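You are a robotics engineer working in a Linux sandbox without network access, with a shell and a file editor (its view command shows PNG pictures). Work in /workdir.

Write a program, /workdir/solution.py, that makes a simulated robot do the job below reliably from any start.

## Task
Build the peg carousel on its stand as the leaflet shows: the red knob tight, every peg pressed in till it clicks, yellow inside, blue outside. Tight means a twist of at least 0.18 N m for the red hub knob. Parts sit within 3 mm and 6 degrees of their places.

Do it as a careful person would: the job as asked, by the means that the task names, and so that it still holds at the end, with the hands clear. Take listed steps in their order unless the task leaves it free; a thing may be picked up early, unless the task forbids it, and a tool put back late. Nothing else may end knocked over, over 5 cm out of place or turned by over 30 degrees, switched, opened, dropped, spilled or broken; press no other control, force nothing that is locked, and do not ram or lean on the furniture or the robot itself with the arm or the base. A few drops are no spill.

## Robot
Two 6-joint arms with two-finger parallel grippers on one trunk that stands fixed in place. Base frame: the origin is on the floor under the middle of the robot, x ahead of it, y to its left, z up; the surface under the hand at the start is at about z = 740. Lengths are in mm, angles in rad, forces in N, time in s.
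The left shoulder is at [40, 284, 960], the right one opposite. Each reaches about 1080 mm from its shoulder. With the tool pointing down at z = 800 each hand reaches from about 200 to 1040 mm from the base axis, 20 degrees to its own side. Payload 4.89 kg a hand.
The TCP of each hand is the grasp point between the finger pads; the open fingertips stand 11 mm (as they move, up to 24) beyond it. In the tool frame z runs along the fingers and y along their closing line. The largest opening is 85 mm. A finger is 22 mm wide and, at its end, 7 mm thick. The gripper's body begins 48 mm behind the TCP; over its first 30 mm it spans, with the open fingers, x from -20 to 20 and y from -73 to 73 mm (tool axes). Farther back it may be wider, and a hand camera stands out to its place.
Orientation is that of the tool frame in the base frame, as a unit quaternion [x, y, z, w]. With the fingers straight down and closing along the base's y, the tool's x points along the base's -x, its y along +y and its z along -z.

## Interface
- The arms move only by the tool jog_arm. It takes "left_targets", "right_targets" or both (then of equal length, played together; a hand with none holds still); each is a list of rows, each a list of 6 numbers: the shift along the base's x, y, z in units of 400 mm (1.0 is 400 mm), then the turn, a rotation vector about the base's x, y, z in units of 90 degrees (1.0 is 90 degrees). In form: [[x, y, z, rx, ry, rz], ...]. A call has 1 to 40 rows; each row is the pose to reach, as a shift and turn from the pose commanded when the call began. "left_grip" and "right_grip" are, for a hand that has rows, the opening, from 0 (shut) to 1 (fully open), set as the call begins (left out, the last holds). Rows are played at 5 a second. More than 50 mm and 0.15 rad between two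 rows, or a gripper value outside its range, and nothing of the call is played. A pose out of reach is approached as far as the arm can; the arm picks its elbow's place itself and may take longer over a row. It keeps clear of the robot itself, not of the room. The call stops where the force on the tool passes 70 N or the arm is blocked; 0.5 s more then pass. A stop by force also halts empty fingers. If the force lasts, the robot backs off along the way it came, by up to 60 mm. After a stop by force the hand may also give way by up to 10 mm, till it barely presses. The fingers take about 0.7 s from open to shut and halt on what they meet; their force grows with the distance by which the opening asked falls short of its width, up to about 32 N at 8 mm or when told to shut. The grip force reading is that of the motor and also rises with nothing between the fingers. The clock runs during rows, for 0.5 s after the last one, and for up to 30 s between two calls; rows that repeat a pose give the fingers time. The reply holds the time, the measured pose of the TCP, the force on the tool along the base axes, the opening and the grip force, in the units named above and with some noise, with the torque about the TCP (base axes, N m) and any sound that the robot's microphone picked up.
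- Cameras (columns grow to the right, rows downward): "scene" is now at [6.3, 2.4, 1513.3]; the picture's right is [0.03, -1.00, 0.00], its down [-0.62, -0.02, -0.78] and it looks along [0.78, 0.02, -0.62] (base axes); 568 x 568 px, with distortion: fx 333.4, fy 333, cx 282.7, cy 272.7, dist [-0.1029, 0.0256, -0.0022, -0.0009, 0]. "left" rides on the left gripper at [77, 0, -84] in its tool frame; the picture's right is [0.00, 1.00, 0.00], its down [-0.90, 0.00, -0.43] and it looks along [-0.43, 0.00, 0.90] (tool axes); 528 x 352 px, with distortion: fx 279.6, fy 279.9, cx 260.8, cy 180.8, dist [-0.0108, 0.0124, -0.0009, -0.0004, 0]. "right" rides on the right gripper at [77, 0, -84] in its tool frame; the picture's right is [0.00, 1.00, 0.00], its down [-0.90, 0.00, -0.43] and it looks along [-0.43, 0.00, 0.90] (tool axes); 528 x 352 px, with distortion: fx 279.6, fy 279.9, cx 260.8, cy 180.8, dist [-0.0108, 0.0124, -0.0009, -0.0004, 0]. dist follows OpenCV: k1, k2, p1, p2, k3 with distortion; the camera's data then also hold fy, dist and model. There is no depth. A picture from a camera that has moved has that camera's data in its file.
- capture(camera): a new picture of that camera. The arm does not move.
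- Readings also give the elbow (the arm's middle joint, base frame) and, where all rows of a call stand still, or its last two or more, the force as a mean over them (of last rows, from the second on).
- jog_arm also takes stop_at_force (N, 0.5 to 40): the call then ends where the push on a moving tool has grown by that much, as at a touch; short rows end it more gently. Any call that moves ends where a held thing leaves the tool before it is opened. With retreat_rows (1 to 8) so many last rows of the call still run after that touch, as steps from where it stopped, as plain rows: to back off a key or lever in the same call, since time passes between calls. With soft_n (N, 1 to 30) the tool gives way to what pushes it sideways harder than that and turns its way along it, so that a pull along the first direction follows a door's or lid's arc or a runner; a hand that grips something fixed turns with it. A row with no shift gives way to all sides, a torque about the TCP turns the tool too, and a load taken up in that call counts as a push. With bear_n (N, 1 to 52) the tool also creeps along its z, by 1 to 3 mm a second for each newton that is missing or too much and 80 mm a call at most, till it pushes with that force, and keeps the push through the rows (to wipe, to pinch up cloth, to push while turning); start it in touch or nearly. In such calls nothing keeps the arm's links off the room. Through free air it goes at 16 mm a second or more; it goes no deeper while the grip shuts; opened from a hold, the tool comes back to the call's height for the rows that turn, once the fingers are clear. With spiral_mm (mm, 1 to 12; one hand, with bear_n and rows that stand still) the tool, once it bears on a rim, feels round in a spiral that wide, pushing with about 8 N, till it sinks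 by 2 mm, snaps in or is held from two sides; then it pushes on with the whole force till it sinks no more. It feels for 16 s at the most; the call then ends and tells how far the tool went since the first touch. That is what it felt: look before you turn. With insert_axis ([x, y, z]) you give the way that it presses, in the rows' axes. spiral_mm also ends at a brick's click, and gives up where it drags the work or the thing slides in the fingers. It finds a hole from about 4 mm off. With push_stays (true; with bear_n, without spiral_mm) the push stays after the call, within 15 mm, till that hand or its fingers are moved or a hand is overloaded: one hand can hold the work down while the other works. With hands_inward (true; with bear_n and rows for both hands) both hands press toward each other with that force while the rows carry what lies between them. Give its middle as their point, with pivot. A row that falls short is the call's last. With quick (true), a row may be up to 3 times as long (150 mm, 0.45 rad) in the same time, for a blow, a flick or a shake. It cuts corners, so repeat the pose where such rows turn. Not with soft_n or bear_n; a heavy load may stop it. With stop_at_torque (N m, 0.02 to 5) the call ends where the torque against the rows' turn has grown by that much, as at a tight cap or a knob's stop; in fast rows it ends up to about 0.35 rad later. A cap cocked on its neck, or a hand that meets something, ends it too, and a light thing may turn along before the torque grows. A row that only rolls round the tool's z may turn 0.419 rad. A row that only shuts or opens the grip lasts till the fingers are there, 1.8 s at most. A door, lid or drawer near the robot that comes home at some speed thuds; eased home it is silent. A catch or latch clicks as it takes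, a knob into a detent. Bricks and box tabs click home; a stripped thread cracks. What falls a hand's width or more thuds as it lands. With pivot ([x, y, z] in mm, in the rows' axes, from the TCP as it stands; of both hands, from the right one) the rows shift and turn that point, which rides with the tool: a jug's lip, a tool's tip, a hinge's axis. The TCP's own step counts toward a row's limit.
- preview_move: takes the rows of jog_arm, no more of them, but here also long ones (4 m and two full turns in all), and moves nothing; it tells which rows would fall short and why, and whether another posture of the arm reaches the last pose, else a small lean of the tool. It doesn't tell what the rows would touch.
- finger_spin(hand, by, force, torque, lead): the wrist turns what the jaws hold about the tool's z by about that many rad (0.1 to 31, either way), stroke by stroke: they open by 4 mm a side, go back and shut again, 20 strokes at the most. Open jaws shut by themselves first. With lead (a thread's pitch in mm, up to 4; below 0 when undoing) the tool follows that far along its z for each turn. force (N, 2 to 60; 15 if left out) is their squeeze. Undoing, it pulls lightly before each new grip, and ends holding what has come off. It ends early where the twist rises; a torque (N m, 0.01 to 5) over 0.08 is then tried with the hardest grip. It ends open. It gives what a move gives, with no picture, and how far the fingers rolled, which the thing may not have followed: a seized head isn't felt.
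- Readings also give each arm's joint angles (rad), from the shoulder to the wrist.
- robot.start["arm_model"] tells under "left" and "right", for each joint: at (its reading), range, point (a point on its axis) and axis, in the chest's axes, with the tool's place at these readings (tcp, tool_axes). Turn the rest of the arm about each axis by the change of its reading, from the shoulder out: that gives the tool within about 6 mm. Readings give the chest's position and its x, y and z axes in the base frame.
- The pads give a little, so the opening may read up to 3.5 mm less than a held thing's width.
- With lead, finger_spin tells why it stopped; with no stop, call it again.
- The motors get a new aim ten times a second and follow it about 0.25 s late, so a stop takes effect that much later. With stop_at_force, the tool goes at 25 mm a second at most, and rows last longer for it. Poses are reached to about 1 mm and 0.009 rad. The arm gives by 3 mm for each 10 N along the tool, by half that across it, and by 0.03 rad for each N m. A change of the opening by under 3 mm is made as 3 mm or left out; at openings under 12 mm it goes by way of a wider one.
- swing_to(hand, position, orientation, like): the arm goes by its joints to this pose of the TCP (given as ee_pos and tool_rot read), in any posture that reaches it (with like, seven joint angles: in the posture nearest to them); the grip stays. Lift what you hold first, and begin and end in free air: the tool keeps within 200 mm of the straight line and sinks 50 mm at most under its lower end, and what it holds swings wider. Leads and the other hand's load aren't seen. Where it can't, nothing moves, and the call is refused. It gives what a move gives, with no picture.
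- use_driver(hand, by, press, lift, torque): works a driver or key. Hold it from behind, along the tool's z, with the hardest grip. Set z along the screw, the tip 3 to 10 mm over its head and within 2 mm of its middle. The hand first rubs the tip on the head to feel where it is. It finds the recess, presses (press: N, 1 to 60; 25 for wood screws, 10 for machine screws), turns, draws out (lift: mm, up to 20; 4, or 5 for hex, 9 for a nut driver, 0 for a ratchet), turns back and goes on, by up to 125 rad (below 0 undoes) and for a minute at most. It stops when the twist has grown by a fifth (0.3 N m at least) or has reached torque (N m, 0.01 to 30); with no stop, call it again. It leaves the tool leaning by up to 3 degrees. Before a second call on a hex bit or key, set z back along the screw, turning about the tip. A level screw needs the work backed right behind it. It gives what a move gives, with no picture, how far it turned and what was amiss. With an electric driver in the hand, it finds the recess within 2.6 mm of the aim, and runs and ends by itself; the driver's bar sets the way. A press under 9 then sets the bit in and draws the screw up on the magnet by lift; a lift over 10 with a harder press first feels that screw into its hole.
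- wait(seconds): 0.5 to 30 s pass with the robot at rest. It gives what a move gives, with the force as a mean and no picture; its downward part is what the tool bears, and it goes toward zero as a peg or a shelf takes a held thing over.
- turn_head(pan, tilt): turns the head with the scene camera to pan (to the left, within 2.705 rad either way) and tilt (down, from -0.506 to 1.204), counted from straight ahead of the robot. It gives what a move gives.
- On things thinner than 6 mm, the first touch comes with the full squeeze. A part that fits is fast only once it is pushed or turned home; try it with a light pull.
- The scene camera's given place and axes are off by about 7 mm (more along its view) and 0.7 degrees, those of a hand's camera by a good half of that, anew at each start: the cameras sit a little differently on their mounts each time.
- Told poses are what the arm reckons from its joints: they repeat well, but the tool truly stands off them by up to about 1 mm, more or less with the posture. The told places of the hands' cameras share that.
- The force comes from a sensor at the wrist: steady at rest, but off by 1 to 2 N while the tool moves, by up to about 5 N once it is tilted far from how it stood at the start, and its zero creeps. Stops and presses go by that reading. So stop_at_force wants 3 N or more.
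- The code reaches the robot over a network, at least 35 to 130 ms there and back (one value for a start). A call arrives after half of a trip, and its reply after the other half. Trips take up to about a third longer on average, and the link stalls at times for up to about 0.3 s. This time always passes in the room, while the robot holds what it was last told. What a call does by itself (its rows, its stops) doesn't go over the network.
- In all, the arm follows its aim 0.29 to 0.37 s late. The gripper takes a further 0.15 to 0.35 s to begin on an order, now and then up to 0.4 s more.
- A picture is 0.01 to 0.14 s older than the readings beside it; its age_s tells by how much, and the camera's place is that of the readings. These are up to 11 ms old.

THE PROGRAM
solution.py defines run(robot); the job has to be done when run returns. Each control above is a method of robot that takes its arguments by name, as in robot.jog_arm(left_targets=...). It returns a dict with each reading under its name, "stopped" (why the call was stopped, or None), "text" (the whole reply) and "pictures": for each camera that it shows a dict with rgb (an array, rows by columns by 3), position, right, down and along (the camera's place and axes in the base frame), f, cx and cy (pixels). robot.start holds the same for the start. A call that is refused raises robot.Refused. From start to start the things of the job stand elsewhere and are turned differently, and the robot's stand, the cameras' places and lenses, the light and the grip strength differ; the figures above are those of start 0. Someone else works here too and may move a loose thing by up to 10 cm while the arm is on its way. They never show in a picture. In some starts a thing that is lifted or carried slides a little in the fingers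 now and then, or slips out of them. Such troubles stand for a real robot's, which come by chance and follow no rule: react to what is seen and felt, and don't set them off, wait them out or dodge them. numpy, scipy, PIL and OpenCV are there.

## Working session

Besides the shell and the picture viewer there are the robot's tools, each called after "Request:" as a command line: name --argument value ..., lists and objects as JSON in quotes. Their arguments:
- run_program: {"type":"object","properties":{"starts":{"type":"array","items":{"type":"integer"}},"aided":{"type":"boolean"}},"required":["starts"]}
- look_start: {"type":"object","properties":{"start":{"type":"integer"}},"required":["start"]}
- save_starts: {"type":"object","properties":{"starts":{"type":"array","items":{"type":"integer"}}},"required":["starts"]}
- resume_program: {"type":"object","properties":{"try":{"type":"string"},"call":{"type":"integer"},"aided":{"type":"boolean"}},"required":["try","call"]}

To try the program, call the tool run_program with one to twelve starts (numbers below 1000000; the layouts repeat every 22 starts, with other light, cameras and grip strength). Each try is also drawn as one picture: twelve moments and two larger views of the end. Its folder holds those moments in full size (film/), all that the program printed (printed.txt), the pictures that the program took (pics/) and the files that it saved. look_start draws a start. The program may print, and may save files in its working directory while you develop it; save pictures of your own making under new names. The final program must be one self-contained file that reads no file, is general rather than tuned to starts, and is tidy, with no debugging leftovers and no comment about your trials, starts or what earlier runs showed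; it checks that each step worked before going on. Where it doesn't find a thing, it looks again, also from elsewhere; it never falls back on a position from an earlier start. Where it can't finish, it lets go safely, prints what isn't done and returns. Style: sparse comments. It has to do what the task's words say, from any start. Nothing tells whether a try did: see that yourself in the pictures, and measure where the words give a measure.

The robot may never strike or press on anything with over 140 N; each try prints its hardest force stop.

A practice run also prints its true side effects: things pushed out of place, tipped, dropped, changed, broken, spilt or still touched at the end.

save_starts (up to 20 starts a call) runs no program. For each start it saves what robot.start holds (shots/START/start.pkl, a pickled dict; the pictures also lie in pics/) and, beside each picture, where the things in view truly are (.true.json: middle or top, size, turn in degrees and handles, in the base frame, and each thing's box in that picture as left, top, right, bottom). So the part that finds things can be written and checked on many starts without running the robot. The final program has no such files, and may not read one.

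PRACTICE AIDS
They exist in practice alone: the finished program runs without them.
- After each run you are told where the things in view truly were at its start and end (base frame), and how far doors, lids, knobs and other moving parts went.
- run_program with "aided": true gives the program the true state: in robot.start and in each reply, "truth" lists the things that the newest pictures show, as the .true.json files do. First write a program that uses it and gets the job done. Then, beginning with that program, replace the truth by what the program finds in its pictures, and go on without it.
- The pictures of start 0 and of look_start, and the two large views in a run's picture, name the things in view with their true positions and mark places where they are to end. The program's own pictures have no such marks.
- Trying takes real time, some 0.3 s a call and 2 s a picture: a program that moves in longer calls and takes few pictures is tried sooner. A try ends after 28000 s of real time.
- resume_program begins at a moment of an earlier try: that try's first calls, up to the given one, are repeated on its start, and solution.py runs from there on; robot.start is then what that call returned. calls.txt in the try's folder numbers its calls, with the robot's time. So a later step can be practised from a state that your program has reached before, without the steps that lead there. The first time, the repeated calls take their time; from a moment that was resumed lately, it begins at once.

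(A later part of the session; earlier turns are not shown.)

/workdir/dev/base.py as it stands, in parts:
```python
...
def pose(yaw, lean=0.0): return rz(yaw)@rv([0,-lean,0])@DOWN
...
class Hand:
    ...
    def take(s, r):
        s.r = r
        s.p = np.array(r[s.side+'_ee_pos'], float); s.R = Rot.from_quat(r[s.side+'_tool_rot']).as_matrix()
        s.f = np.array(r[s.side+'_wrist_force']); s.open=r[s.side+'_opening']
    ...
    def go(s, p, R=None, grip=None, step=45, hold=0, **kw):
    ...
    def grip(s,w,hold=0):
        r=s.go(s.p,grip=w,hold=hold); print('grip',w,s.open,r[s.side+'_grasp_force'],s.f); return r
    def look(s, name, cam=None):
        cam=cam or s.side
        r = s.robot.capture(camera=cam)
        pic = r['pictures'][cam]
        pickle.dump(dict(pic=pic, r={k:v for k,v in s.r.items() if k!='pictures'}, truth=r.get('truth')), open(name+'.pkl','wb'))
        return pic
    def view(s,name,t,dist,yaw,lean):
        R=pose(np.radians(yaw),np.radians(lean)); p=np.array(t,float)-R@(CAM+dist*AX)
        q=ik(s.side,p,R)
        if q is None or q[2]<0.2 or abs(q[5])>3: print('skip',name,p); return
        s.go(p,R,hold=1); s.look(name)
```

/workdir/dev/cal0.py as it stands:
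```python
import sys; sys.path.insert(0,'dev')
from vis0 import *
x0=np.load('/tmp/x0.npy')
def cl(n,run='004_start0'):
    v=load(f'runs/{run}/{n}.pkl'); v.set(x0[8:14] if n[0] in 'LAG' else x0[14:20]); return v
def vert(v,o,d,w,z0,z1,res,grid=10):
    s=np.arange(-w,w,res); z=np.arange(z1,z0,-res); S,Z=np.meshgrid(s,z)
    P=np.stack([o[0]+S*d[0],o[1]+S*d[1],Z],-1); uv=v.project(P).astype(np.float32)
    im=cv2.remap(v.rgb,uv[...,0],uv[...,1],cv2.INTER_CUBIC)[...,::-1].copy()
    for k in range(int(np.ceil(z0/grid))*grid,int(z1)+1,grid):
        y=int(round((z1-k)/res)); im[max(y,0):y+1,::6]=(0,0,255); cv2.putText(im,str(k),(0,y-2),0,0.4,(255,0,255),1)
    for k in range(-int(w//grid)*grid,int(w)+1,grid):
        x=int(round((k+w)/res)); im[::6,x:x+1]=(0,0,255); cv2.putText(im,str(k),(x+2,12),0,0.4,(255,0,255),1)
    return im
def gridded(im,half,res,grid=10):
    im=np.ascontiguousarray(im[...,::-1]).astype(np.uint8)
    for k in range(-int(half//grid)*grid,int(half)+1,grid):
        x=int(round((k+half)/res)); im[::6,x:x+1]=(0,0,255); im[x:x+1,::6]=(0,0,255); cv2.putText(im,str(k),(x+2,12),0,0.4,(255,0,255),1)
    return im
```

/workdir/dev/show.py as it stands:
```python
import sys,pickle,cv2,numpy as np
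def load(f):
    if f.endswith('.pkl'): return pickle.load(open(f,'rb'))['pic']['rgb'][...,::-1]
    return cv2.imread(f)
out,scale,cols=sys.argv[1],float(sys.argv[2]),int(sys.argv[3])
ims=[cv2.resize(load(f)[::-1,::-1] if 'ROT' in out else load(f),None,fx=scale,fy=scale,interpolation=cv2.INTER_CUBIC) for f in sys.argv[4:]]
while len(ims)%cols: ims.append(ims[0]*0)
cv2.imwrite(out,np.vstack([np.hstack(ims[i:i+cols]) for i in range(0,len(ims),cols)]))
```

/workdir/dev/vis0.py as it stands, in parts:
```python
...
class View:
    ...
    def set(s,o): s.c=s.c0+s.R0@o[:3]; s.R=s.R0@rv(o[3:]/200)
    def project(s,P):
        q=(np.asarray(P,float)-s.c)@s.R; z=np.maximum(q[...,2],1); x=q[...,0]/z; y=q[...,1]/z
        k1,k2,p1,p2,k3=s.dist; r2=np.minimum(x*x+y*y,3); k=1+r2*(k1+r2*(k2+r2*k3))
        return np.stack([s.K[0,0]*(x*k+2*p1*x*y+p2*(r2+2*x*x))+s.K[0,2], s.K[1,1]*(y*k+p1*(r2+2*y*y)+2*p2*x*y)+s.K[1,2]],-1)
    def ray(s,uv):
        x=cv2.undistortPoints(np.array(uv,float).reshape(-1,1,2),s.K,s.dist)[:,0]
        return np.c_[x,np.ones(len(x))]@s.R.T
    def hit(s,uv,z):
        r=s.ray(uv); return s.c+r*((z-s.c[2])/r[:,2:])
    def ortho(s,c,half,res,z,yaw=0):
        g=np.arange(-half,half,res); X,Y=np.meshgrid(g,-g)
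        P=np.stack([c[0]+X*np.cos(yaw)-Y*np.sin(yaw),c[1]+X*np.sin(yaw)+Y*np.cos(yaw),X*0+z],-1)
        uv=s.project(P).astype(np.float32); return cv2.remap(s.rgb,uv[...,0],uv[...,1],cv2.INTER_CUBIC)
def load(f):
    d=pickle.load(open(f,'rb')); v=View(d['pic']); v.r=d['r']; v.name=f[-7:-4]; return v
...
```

View /tmp/a.png

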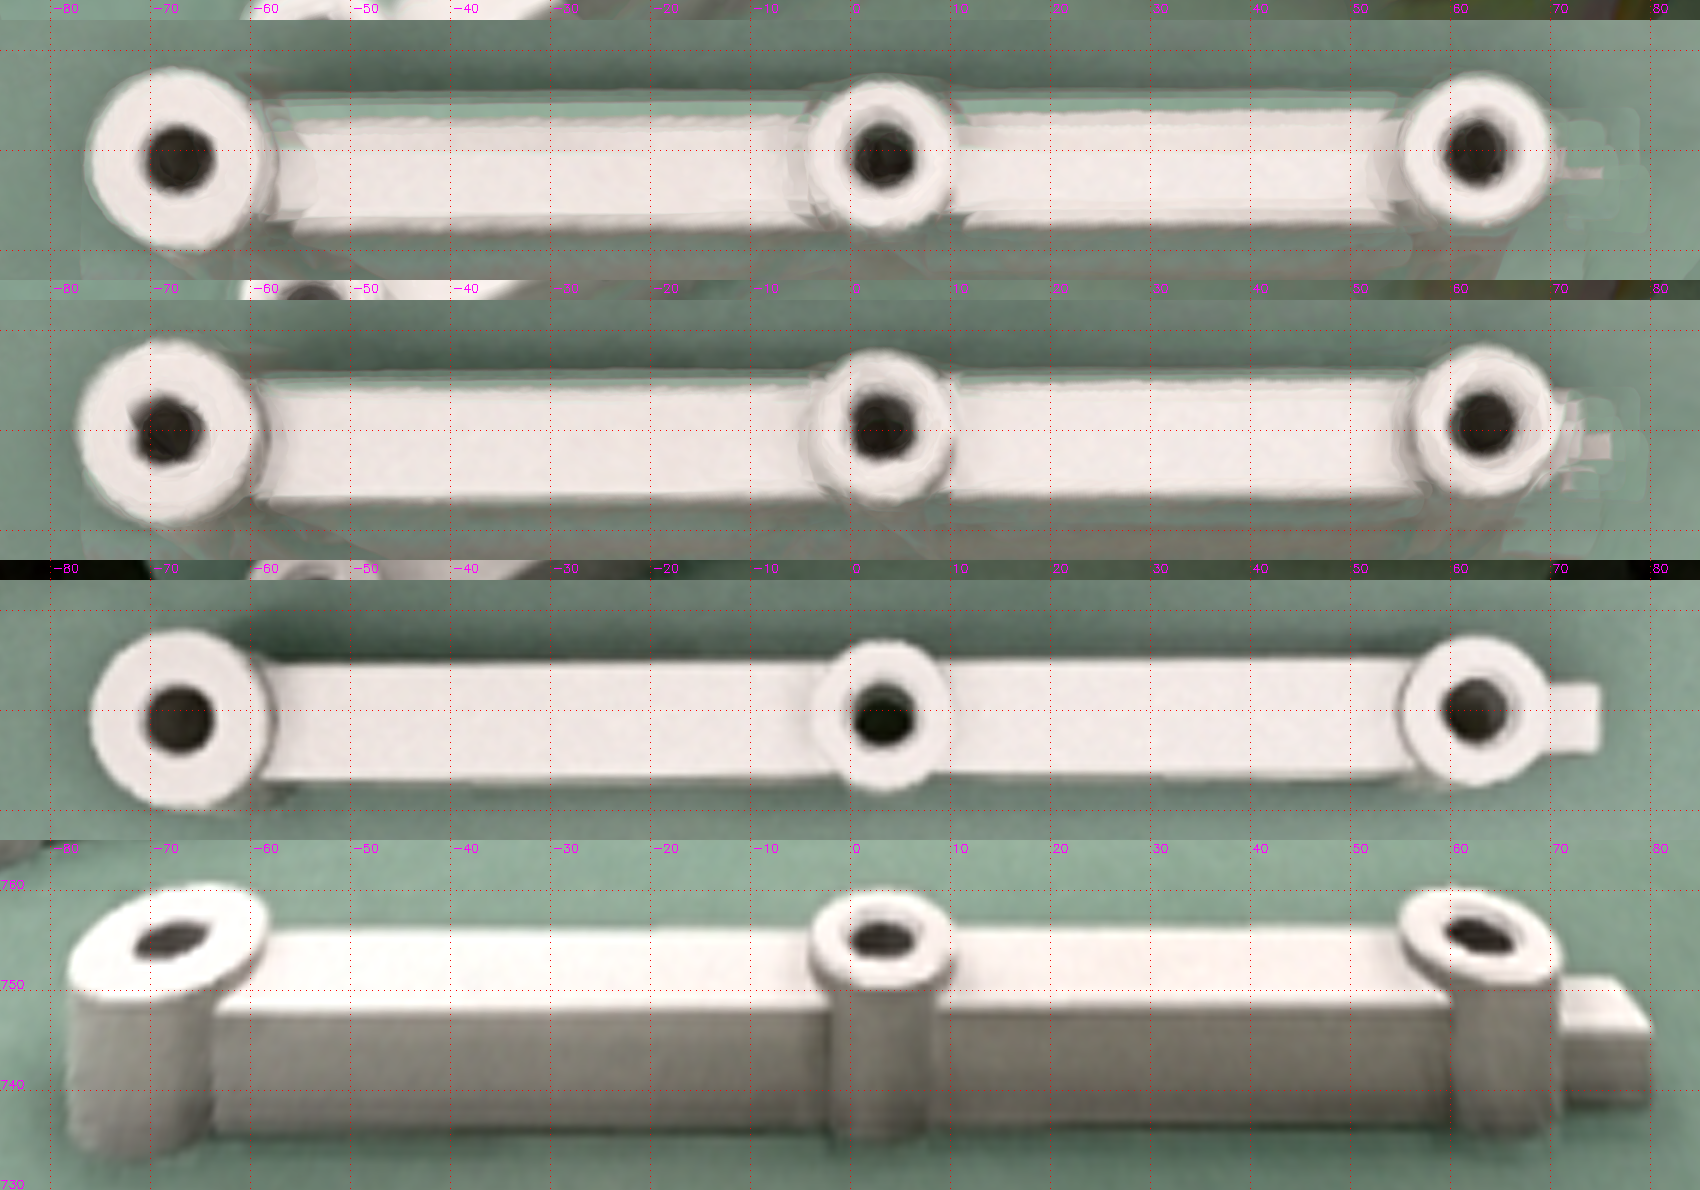

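View /tmp/b.png

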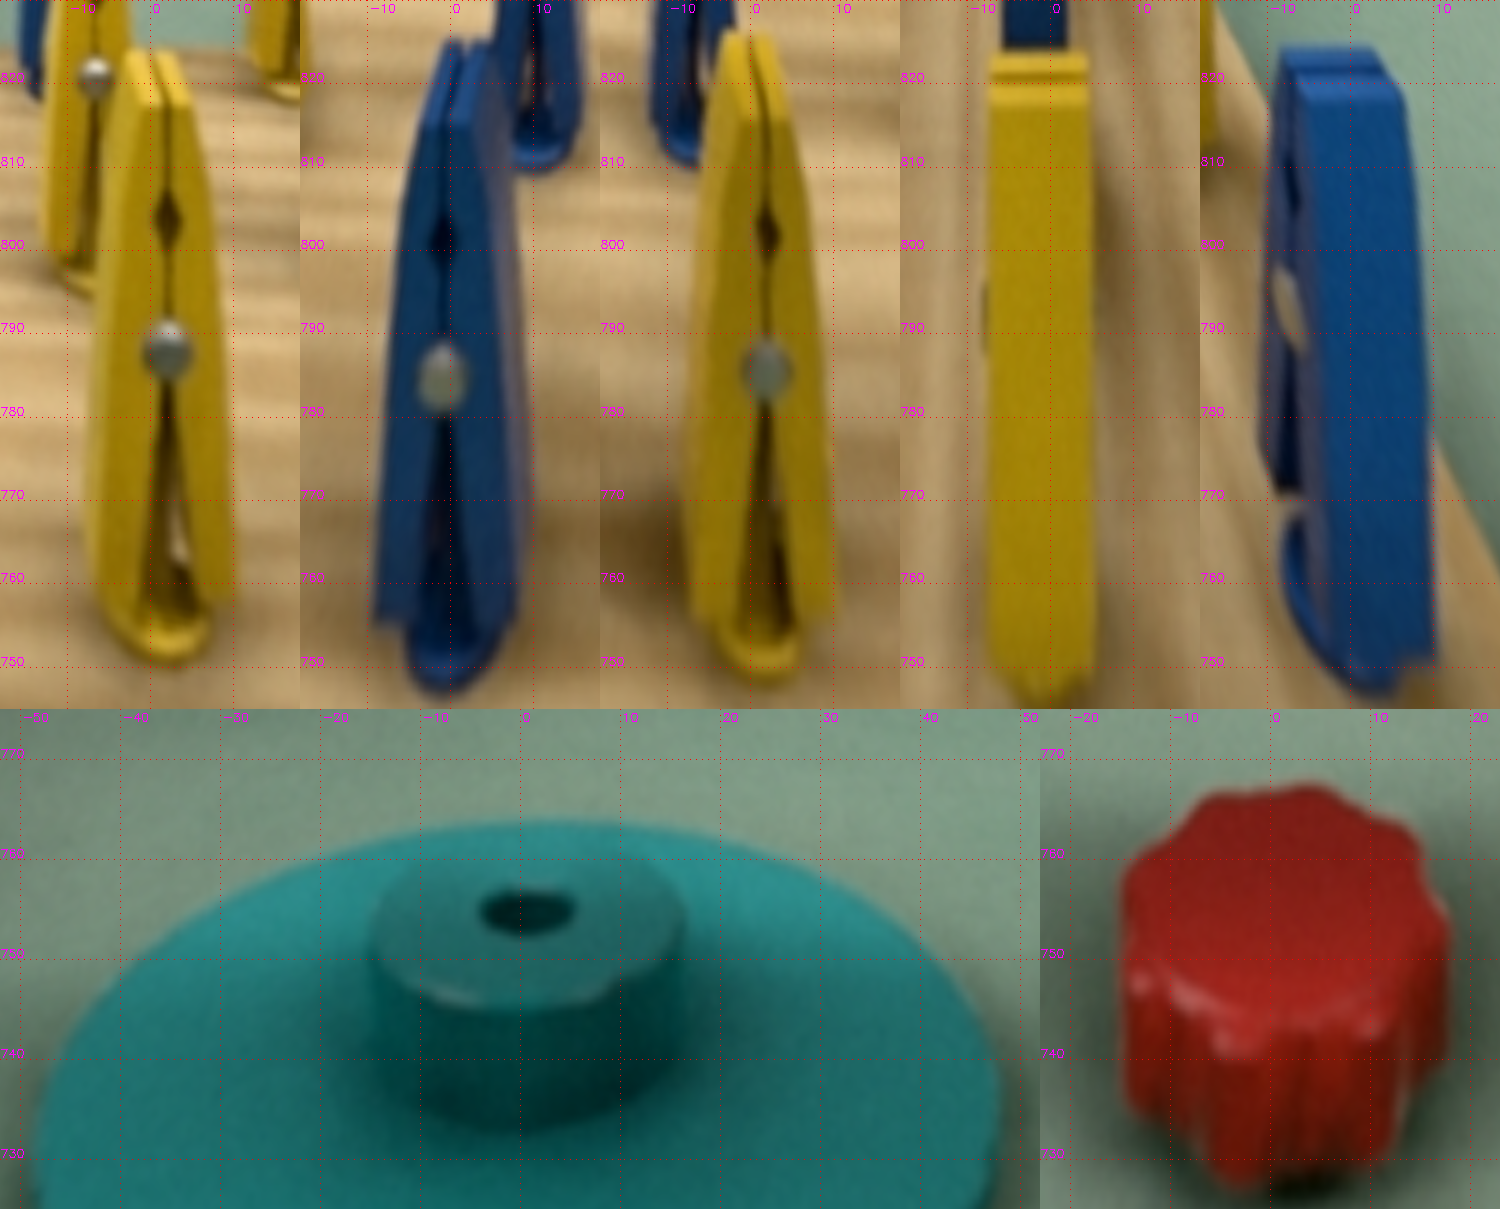

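```bash
cd /workdir; cat > dev/survey.py <<'EOF'
import sys,json; sys.path.insert(0,'dev')
from vis0 import *
res=4.
xs=np.arange(300,1400,res); ys=np.arange(-900,900,res); X,Y=np.meshgrid(xs,ys,indexing='ij')
g=np.arange(-168,169,res); r=np.hypot(*np.meshgrid(g,g))
T=np.where(((r>55)&(r<83))|((r>106)&(r<143)),1.,0); D=np.where(((r>89)&(r<101))|((r>149)&(r<161)),1.,0)
out={}; ims=[]
for s in range(20):
    d=pickle.load(open(f'shots/{s}/start.pkl','rb')); best=None; tot=0
    for c in ['scene','left','right']:
        v=View(d['pictures'][c]); uv=v.project(np.stack([X,Y,X*0+827],-1)).astype(np.float32)
        im=cv2.remap(v.img,uv[...,0],uv[...,1],cv2.INTER_LINEAR)
        w=np.clip((im[...,0]-im[...,2])/(im.max(-1)+30),0,0.3)
        sc=cv2.filter2D(w,-1,T/T.sum()-D/D.sum())
        i=np.unravel_index(sc.argmax(),sc.shape); print(s,c,xs[i[0]],ys[i[1]],round(sc.max(),3),end=' | ')
        tot=tot+sc
    i=np.unravel_index(tot.argmax(),tot.shape); h=np.array([xs[i[0]],ys[i[1]]]); out[s]=h
    print(h,'L',np.linalg.norm(h-[60,420]).round(),'R',np.linalg.norm(h-[60,-420]).round())
    v=View(d['pictures']['scene']); im=np.rot90(v.ortho(h,700,3.7,740))[...,::-1].copy(); cv2.putText(im,str(s),(5,20),0,0.7,(0,0,255),2); ims.append(im)
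pickle.dump(out,open('/tmp/hubs.pkl','wb'))
cv2.imwrite('/tmp/a.png',np.vstack([np.hstack([i[40:330] for i in ims[k:k+5]]) for k in range(0,20,5)]))
EOF
python3 dev/survey.py
```

```text
0 scene 820.0 28.0 0.145 | 0 left 832.0 36.0 0.198 | 0 right 832.0 40.0 0.154 | [832.  36.] L 862.0 R 897.0
1 scene 784.0 -192.0 0.072 | 1 left 800.0 -188.0 0.16 | 1 right 792.0 -188.0 0.123 | [ 796. -188.] L 955.0 R 772.0
2 scene 812.0 144.0 0.214 | 2 left 808.0 136.0 0.222 | 2 right 804.0 132.0 0.151 | [808. 140.] L 799.0 R 934.0
3 scene 840.0 -12.0 0.134 | 3 left 820.0 -24.0 0.21 | 3 right 824.0 -28.0 0.175 | [824. -24.] L 884.0 R 861.0
4 scene 856.0 104.0 0.087 | 4 left 832.0 92.0 0.198 | 4 right 836.0 88.0 0.121 | [832.  92.] L 839.0 R 926.0
5 scene 784.0 200.0 0.084 | 5 left 796.0 176.0 0.219 | 5 right 816.0 -220.0 0.055 | [796. 176.] L 775.0 R 947.0
6 scene 816.0 0.0 0.206 | 6 left 824.0 4.0 0.212 | 6 right 820.0 -4.0 0.139 | [820.   0.] L 868.0 R 868.0
7 scene 816.0 60.0 0.054 | 7 left 824.0 64.0 0.112 | 7 right 832.0 52.0 0.156 | [828.  56.] L 850.0 R 904.0
8 scene 868.0 144.0 0.059 | 8 left 712.0 452.0 0.17 | 8 right 708.0 460.0 0.129 | [712. 456.] L 653.0 R 1092.0
9 scene 844.0 -228.0 0.075 | 9 left 824.0 -184.0 0.178 | 9 right 824.0 -192.0 0.181 | [ 824. -188.] L 976.0 R 798.0
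10 scene 860.0 60.0 0.105 | 10 left 844.0 56.0 0.193 | 10 right 852.0 60.0 0.184 | [848.  56.] L 868.0 R 921.0
11 scene 824.0 56.0 0.07 | 11 left 832.0 32.0 0.14 | 11 right 836.0 36.0 0.128 | [832.  36.] L 862.0 R 897.0
12 scene 876.0 32.0 0.158 | 12 left 852.0 52.0 0.216 | 12 right 844.0 56.0 0.124 | [852.  52.] L 873.0 R 922.0
13 scene 828.0 192.0 0.076 | 13 left 820.0 120.0 0.164 | 13 right 824.0 132.0 0.155 | [824. 124.] L 819.0 R 938.0
14 scene 864.0 -168.0 0.108 | 14 left 840.0 -152.0 0.181 | 14 right 828.0 -156.0 0.207 | [ 836. -152.] L 964.0 R 821.0
15 scene 300.0 776.0 0.046 | 15 left 832.0 -32.0 0.14 | 15 right 832.0 -32.0 0.163 | [832. -32.] L 895.0 R 864.0
16 scene 700.0 -428.0 0.1 | 16 left 704.0 -412.0 0.118 | 16 right 700.0 -420.0 0.098 | [ 700. -424.] L 1059.0 R 640.0
17 scene 780.0 -4.0 0.063 | 17 left 808.0 -160.0 0.167 | 17 right 820.0 -164.0 0.197 | [ 820. -164.] L 958.0 R 802.0
18 scene 1284.0 416.0 0.061 | 18 left 844.0 -76.0 0.145 | 18 right 844.0 -76.0 0.124 | [844. -76.] L 928.0 R 856.0
19 scene 820.0 44.0 0.07 | 19 left 816.0 44.0 0.102 | 19 right 816.0 44.0 0.136 | [816.  44.] L 844.0 R 887.0
```

View /tmp/a.png

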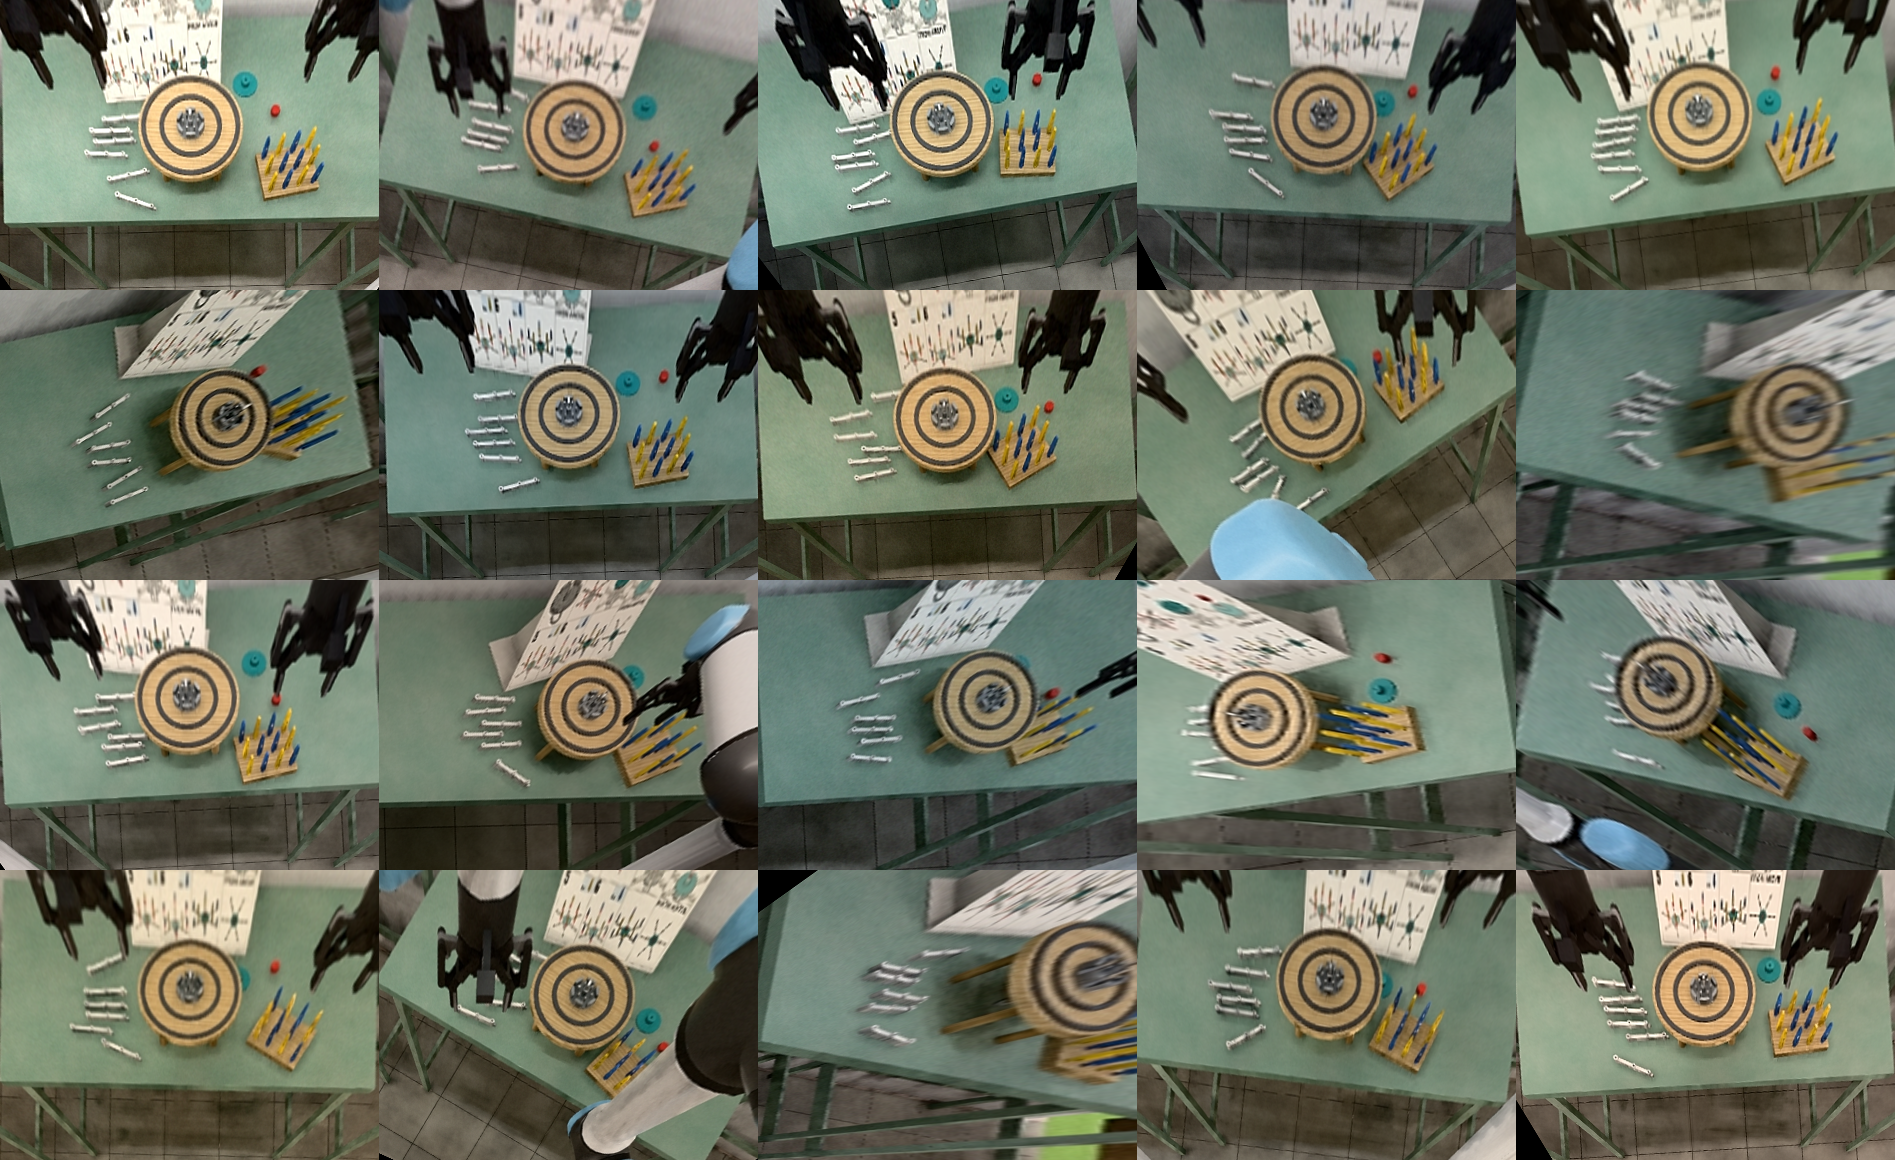

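```bash
cd /workdir; cat > dev/e3.py <<'EOF'
def u(a): return np.array([np.cos(np.radians(a)),np.sin(np.radians(a)),0])
Z=np.array([0,0,1.])
def fine(h,p,R):
    h.go(p,R,hold=1); h.go(p,R,hold=1); print('  fine',h.p-p, np.degrees(Rot.from_matrix(h.R@R.T).as_rotvec()))
def run(robot):
    L, R = Hand(robot,'left'), Hand(robot,'right')
    L.go([640,400,800],pose(0),grip=0)
    for w in (0,12,30,50):
        L.go([640,400,772],grip=w,hold=3); print(L.open)
        r=L.go([640,400,745],stop_at_force=4,step=3); print(r['text'][:400])
        r=robot.wait(seconds=0.5); L.take(r); print('rest',L.p,L.f)
        L.go([640,400,775])
    H=np.array([827.9,33.1,0])
    y=-109; eye=np.array([642,236,0])-67.3*u(y)-0.8*u(y+90)
    g=eye+45*u(y); Rg=pose(np.radians(y))
    L.go(L.p+60*Z); L.go(g+830*Z,Rg,grip=35); L.look('A10')
    fine(L,g+767*Z,Rg); L.look('A11'); L.grip(0); L.look('A12')
    L.go(g+800*Z); L.look('A13'); print(L.f)
    L.go(g+900*Z)
    a=151; t=H+69*u(a); Rt=pose(np.radians(a))
    L.go(t+900*Z,pose(np.radians(-160))); fine(L,t+(767+88+20)*Z,Rt); L.look('A14'); print(L.r['text'])
    r=L.go(t+(767+88-3)*Z,Rt,stop_at_force=5,step=3); L.look('A15')
    L.grip(30); L.go(L.p+60*Z); L.look('A16')
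    L.go([640,250,950]); L.go([640,250,950],pose(np.radians(-110)))
    # peg
    y=-78; Rg=pose(np.radians(y)); pg=np.array([677.3,-249.7,0])
    R.go(pg+900*Z,Rg,grip=36); R.look('B10')
    fine(R,pg+818*Z,Rg); R.look('B11'); R.grip(0); R.look('B12')
    R.go(pg+832*Z,step=3); print(R.f); R.look('B13'); R.go(pg+930*Z)
    R.go([640,-20,960],Rg)
    L.view('G10',[640,-20,920],150,-110,40)
    R.go(R.p,pose(np.radians(-20))); L.look('G11')
    L.go([600,300,960],pose(np.radians(-90)))
    t=H+95*u(a); Rt=pose(np.radians(a-180))
    zt=818+88   # collar on the socket's top
    fine(R,t+(zt+14)*Z,Rt); R.look('B14')
    r=R.go(t+(zt-3)*Z,Rt,stop_at_force=5,step=2); print(r['text']); R.look('B15')
    r=R.go(R.p,Rt,hold=10,bear_n=30,spiral_mm=3); print(r['text']); R.look('B16')
    r=R.go(R.p,pose(np.radians(a-180+25)),stop_at_torque=0.1,hold=3); print(r['text']); R.look('B17')
    R.grip(30); R.look('B18'); R.go(R.p+60*Z); R.look('B19')
EOF
cat dev/base.py dev/e3.py > solution.py
```

```text
(no output)
```

Request:
run_program --starts '[0]'

```text
start 0: the program ran to its end; ended at 95 s after 68 calls; force stops 0; side effects: none; picture: runs/005_start0/film.png
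truly, at the start (base frame, mm): carousel arm middle [642.0, 236.0, 748.0], turned -109.0 degrees; carousel arm middle [736.0, 263.0, 748.0], turned -76.0 degrees; carousel arm middle [813.0, 345.0, 748.0], turned -92.0 degrees; carousel arm middle [861.0, 313.0, 748.0], turned -86.0 degrees; carousel arm middle [897.0, 328.0, 748.0], turned -89.0 degrees; carousel arm middle [945.0, 283.0, 748.0], turned -84.0 degrees; locking disc middle [1083.0, -162.0, 748.0], turned -100.0 degrees; red hub knob middle [973.0, -270.0, 749.0], turned -81.0 degrees; yellow swivel peg middle [677.0, -250.0, 784.0], turned -78.0 degrees; yellow swivel peg middle [768.0, -390.0, 784.0], turned -78.0 degrees; yellow swivel peg middle [805.0, -276.0, 784.0], turned -78.0 degrees; yellow swivel peg middle [698.0, -352.0, 784.0], turned -78.0 degrees; yellow swivel peg middle [736.0, -238.0, 784.0], turned -78.0 degrees; yellow swivel peg middle [826.0, -378.0, 784.0], turned -78.0 degrees; blue swivel peg middle [746.0, -288.0, 784.0], turned -78.0 degrees; blue swivel peg middle [688.0, -301.0, 784.0], turned -78.0 degrees
truly, at the end (base frame, mm): carousel arm middle [745.0, 60.0, 844.0], turned 174.0 degrees; carousel arm middle [736.0, 263.0, 748.0], turned -76.0 degrees; carousel arm middle [813.0, 345.0, 748.0], turned -92.0 degrees; carousel arm middle [861.0, 313.0, 748.0], turned -86.0 degrees; carousel arm middle [897.0, 328.0, 748.0], turned -89.0 degrees; carousel arm middle [945.0, 283.0, 748.0], turned -84.0 degrees; locking disc middle [1083.0, -162.0, 748.0], turned -100.0 degrees; red hub knob middle [973.0, -270.0, 749.0], turned -81.0 degrees; yellow swivel peg middle [743.0, 81.0, 867.0], turned -3.0 degrees; yellow swivel peg middle [768.0, -390.0, 784.0],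 turned -78.0 degrees; yellow swivel peg middle [805.0, -276.0, 784.0], turned -78.0 degrees; yellow swivel peg middle [698.0, -352.0, 784.0], turned -78.0 degrees; yellow swivel peg middle [736.0, -238.0, 784.0], turned -78.0 degrees; yellow swivel peg middle [827.0, -378.0, 784.0], turned -78.0 degrees; blue swivel peg middle [746.0, -288.0, 784.0], turned -78.0 degrees; blue swivel peg middle [688.0, -301.0, 784.0], turned -78.0 degrees
, 0.003]
right_wrist_force: [-0.5, 0.2, 0.2]
right_torque: [0.0, -0.08, 0.04]
right_opening: 11.9
right_grasp_force: 31.6
right_joint angles: [0.475, 0.965, 0.0, 0.75, 1.717, 1.58, 0.983]
right_elbow: [368.0, -254.0, 1202.1]
right joints allow a turn about the tool's z of: [2.094, -4.014]
chest position: [0.1, -0.1, 960.2]
chest axes: [[1.0, 0.0, 0.0], [0.0, 1.0, 0.0], [0.0, 0.0, 1.0]]
head pan, tilt: [0.026, 0.674]
go right [744.7  79.7 902.8] -> [743.8  81.  900.7] [ 0.4 -6.   9.8] None
t: 89.9
left_ee_pos: [595.8, 292.5, 960.6]
left_tool_rot: [0.71, 0.704, -0.009, 0.001]
left_wrist_force: [0.1, 0.7, 0.6]
left_mean force: [0.23, 0.63, 0.45]
left_torque: [-0.09, 0.02, -0.02]
left_opening: 29.9
left_grasp_force: 0.1
left_joint angles: [-0.019, 0.199, 0.0, 1.829, 2.018, 1.557, -1.599]
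left_elbow: [143.9, 415.1, 1377.1]
right_ee_pos: [743.8, 81.0, 900.7]
right_tool_rot: [0.258, 0.966, -0.005, 0.003]
right_wrist_force: [0.4, -6.0, 9.8]
right_mean force: [-0.14, -1.0, 7.78]
right_torque: [-0.37, -0.06, 0.01]
right_opening: 11.9
right_grasp_force: 31.5
right_joint angles: [0.476, 0.97, 0.0, 0.749, 1.716, 1.583, 0.998]
right_elbow: [368.1, -253.0, 1200.0]
right joints allow a turn about the tool's z of: [1.92, -4.014]
the right tool went since the first touch: [-1.3, 1.5, -0.1]
chest position: [-0.1, -0.2, 960.2]
chest axes: [[1.0, 0.0, 0.0002], [0.0, 1.0, 0.0002], [-0.0002, -0.0002, 1.0]]
head pan, tilt: [0.026, 0.674]
go right [743.8  81.  900.7] -> [744.1  82.1 900.8] [ 0.9 -2.4  8.9] None
t: 92.2
left_ee_pos: [595.8, 292.6, 960.5]
left_tool_rot: [0.71, 0.704, -0.009, 0.002]
left_wrist_force: [0.3, 0.6, 0.5]
left_mean force: [0.14, 0.52, 0.62]
left_torque: [-0.07, 0.06, -0.02]
left_opening: 29.9
left_grasp_force: 0.0
left_joint angles: [-0.019, 0.199, 0.0, 1.829, 2.018, 1.557, -1.599]
left_elbow: [143.9, 415.1, 1377.1]
right_ee_pos: [744.1, 82.1, 900.8]
right_tool_rot: [0.025, 1.0, 0.001, -0.001]
right_wrist_force: [0.9, -2.4, 8.9]
right_mean force: [0.81, -2.75, 9.0]
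right_torque: [-0.17, -0.14, 0.0]
right_opening: 11.9
right_grasp_force: 31.9
right_joint angles: [0.473, 0.97, 0.0, 0.749, 1.717, 1.567, 0.525]
right_elbow: [369.1, -254.1, 1199.9]
right joints allow a turn about the tool's z of: [2.443, -3.491]
chest position: [-0.1, -0.2, 960.2]
chest axes: [[1.0, 0.0, 0.0002], [0.0, 1.0, 0.0001], [-0.0002, -0.0001, 1.0]]
head pan, tilt: [0.026, 0.674]
grip 30 29.9 0.1 [-0.5 -0.1 -0.3]
go right [744.   82.1 960.7] -> [743.3  83.3 955.7] [-0.8  0.  -0.4] None
```

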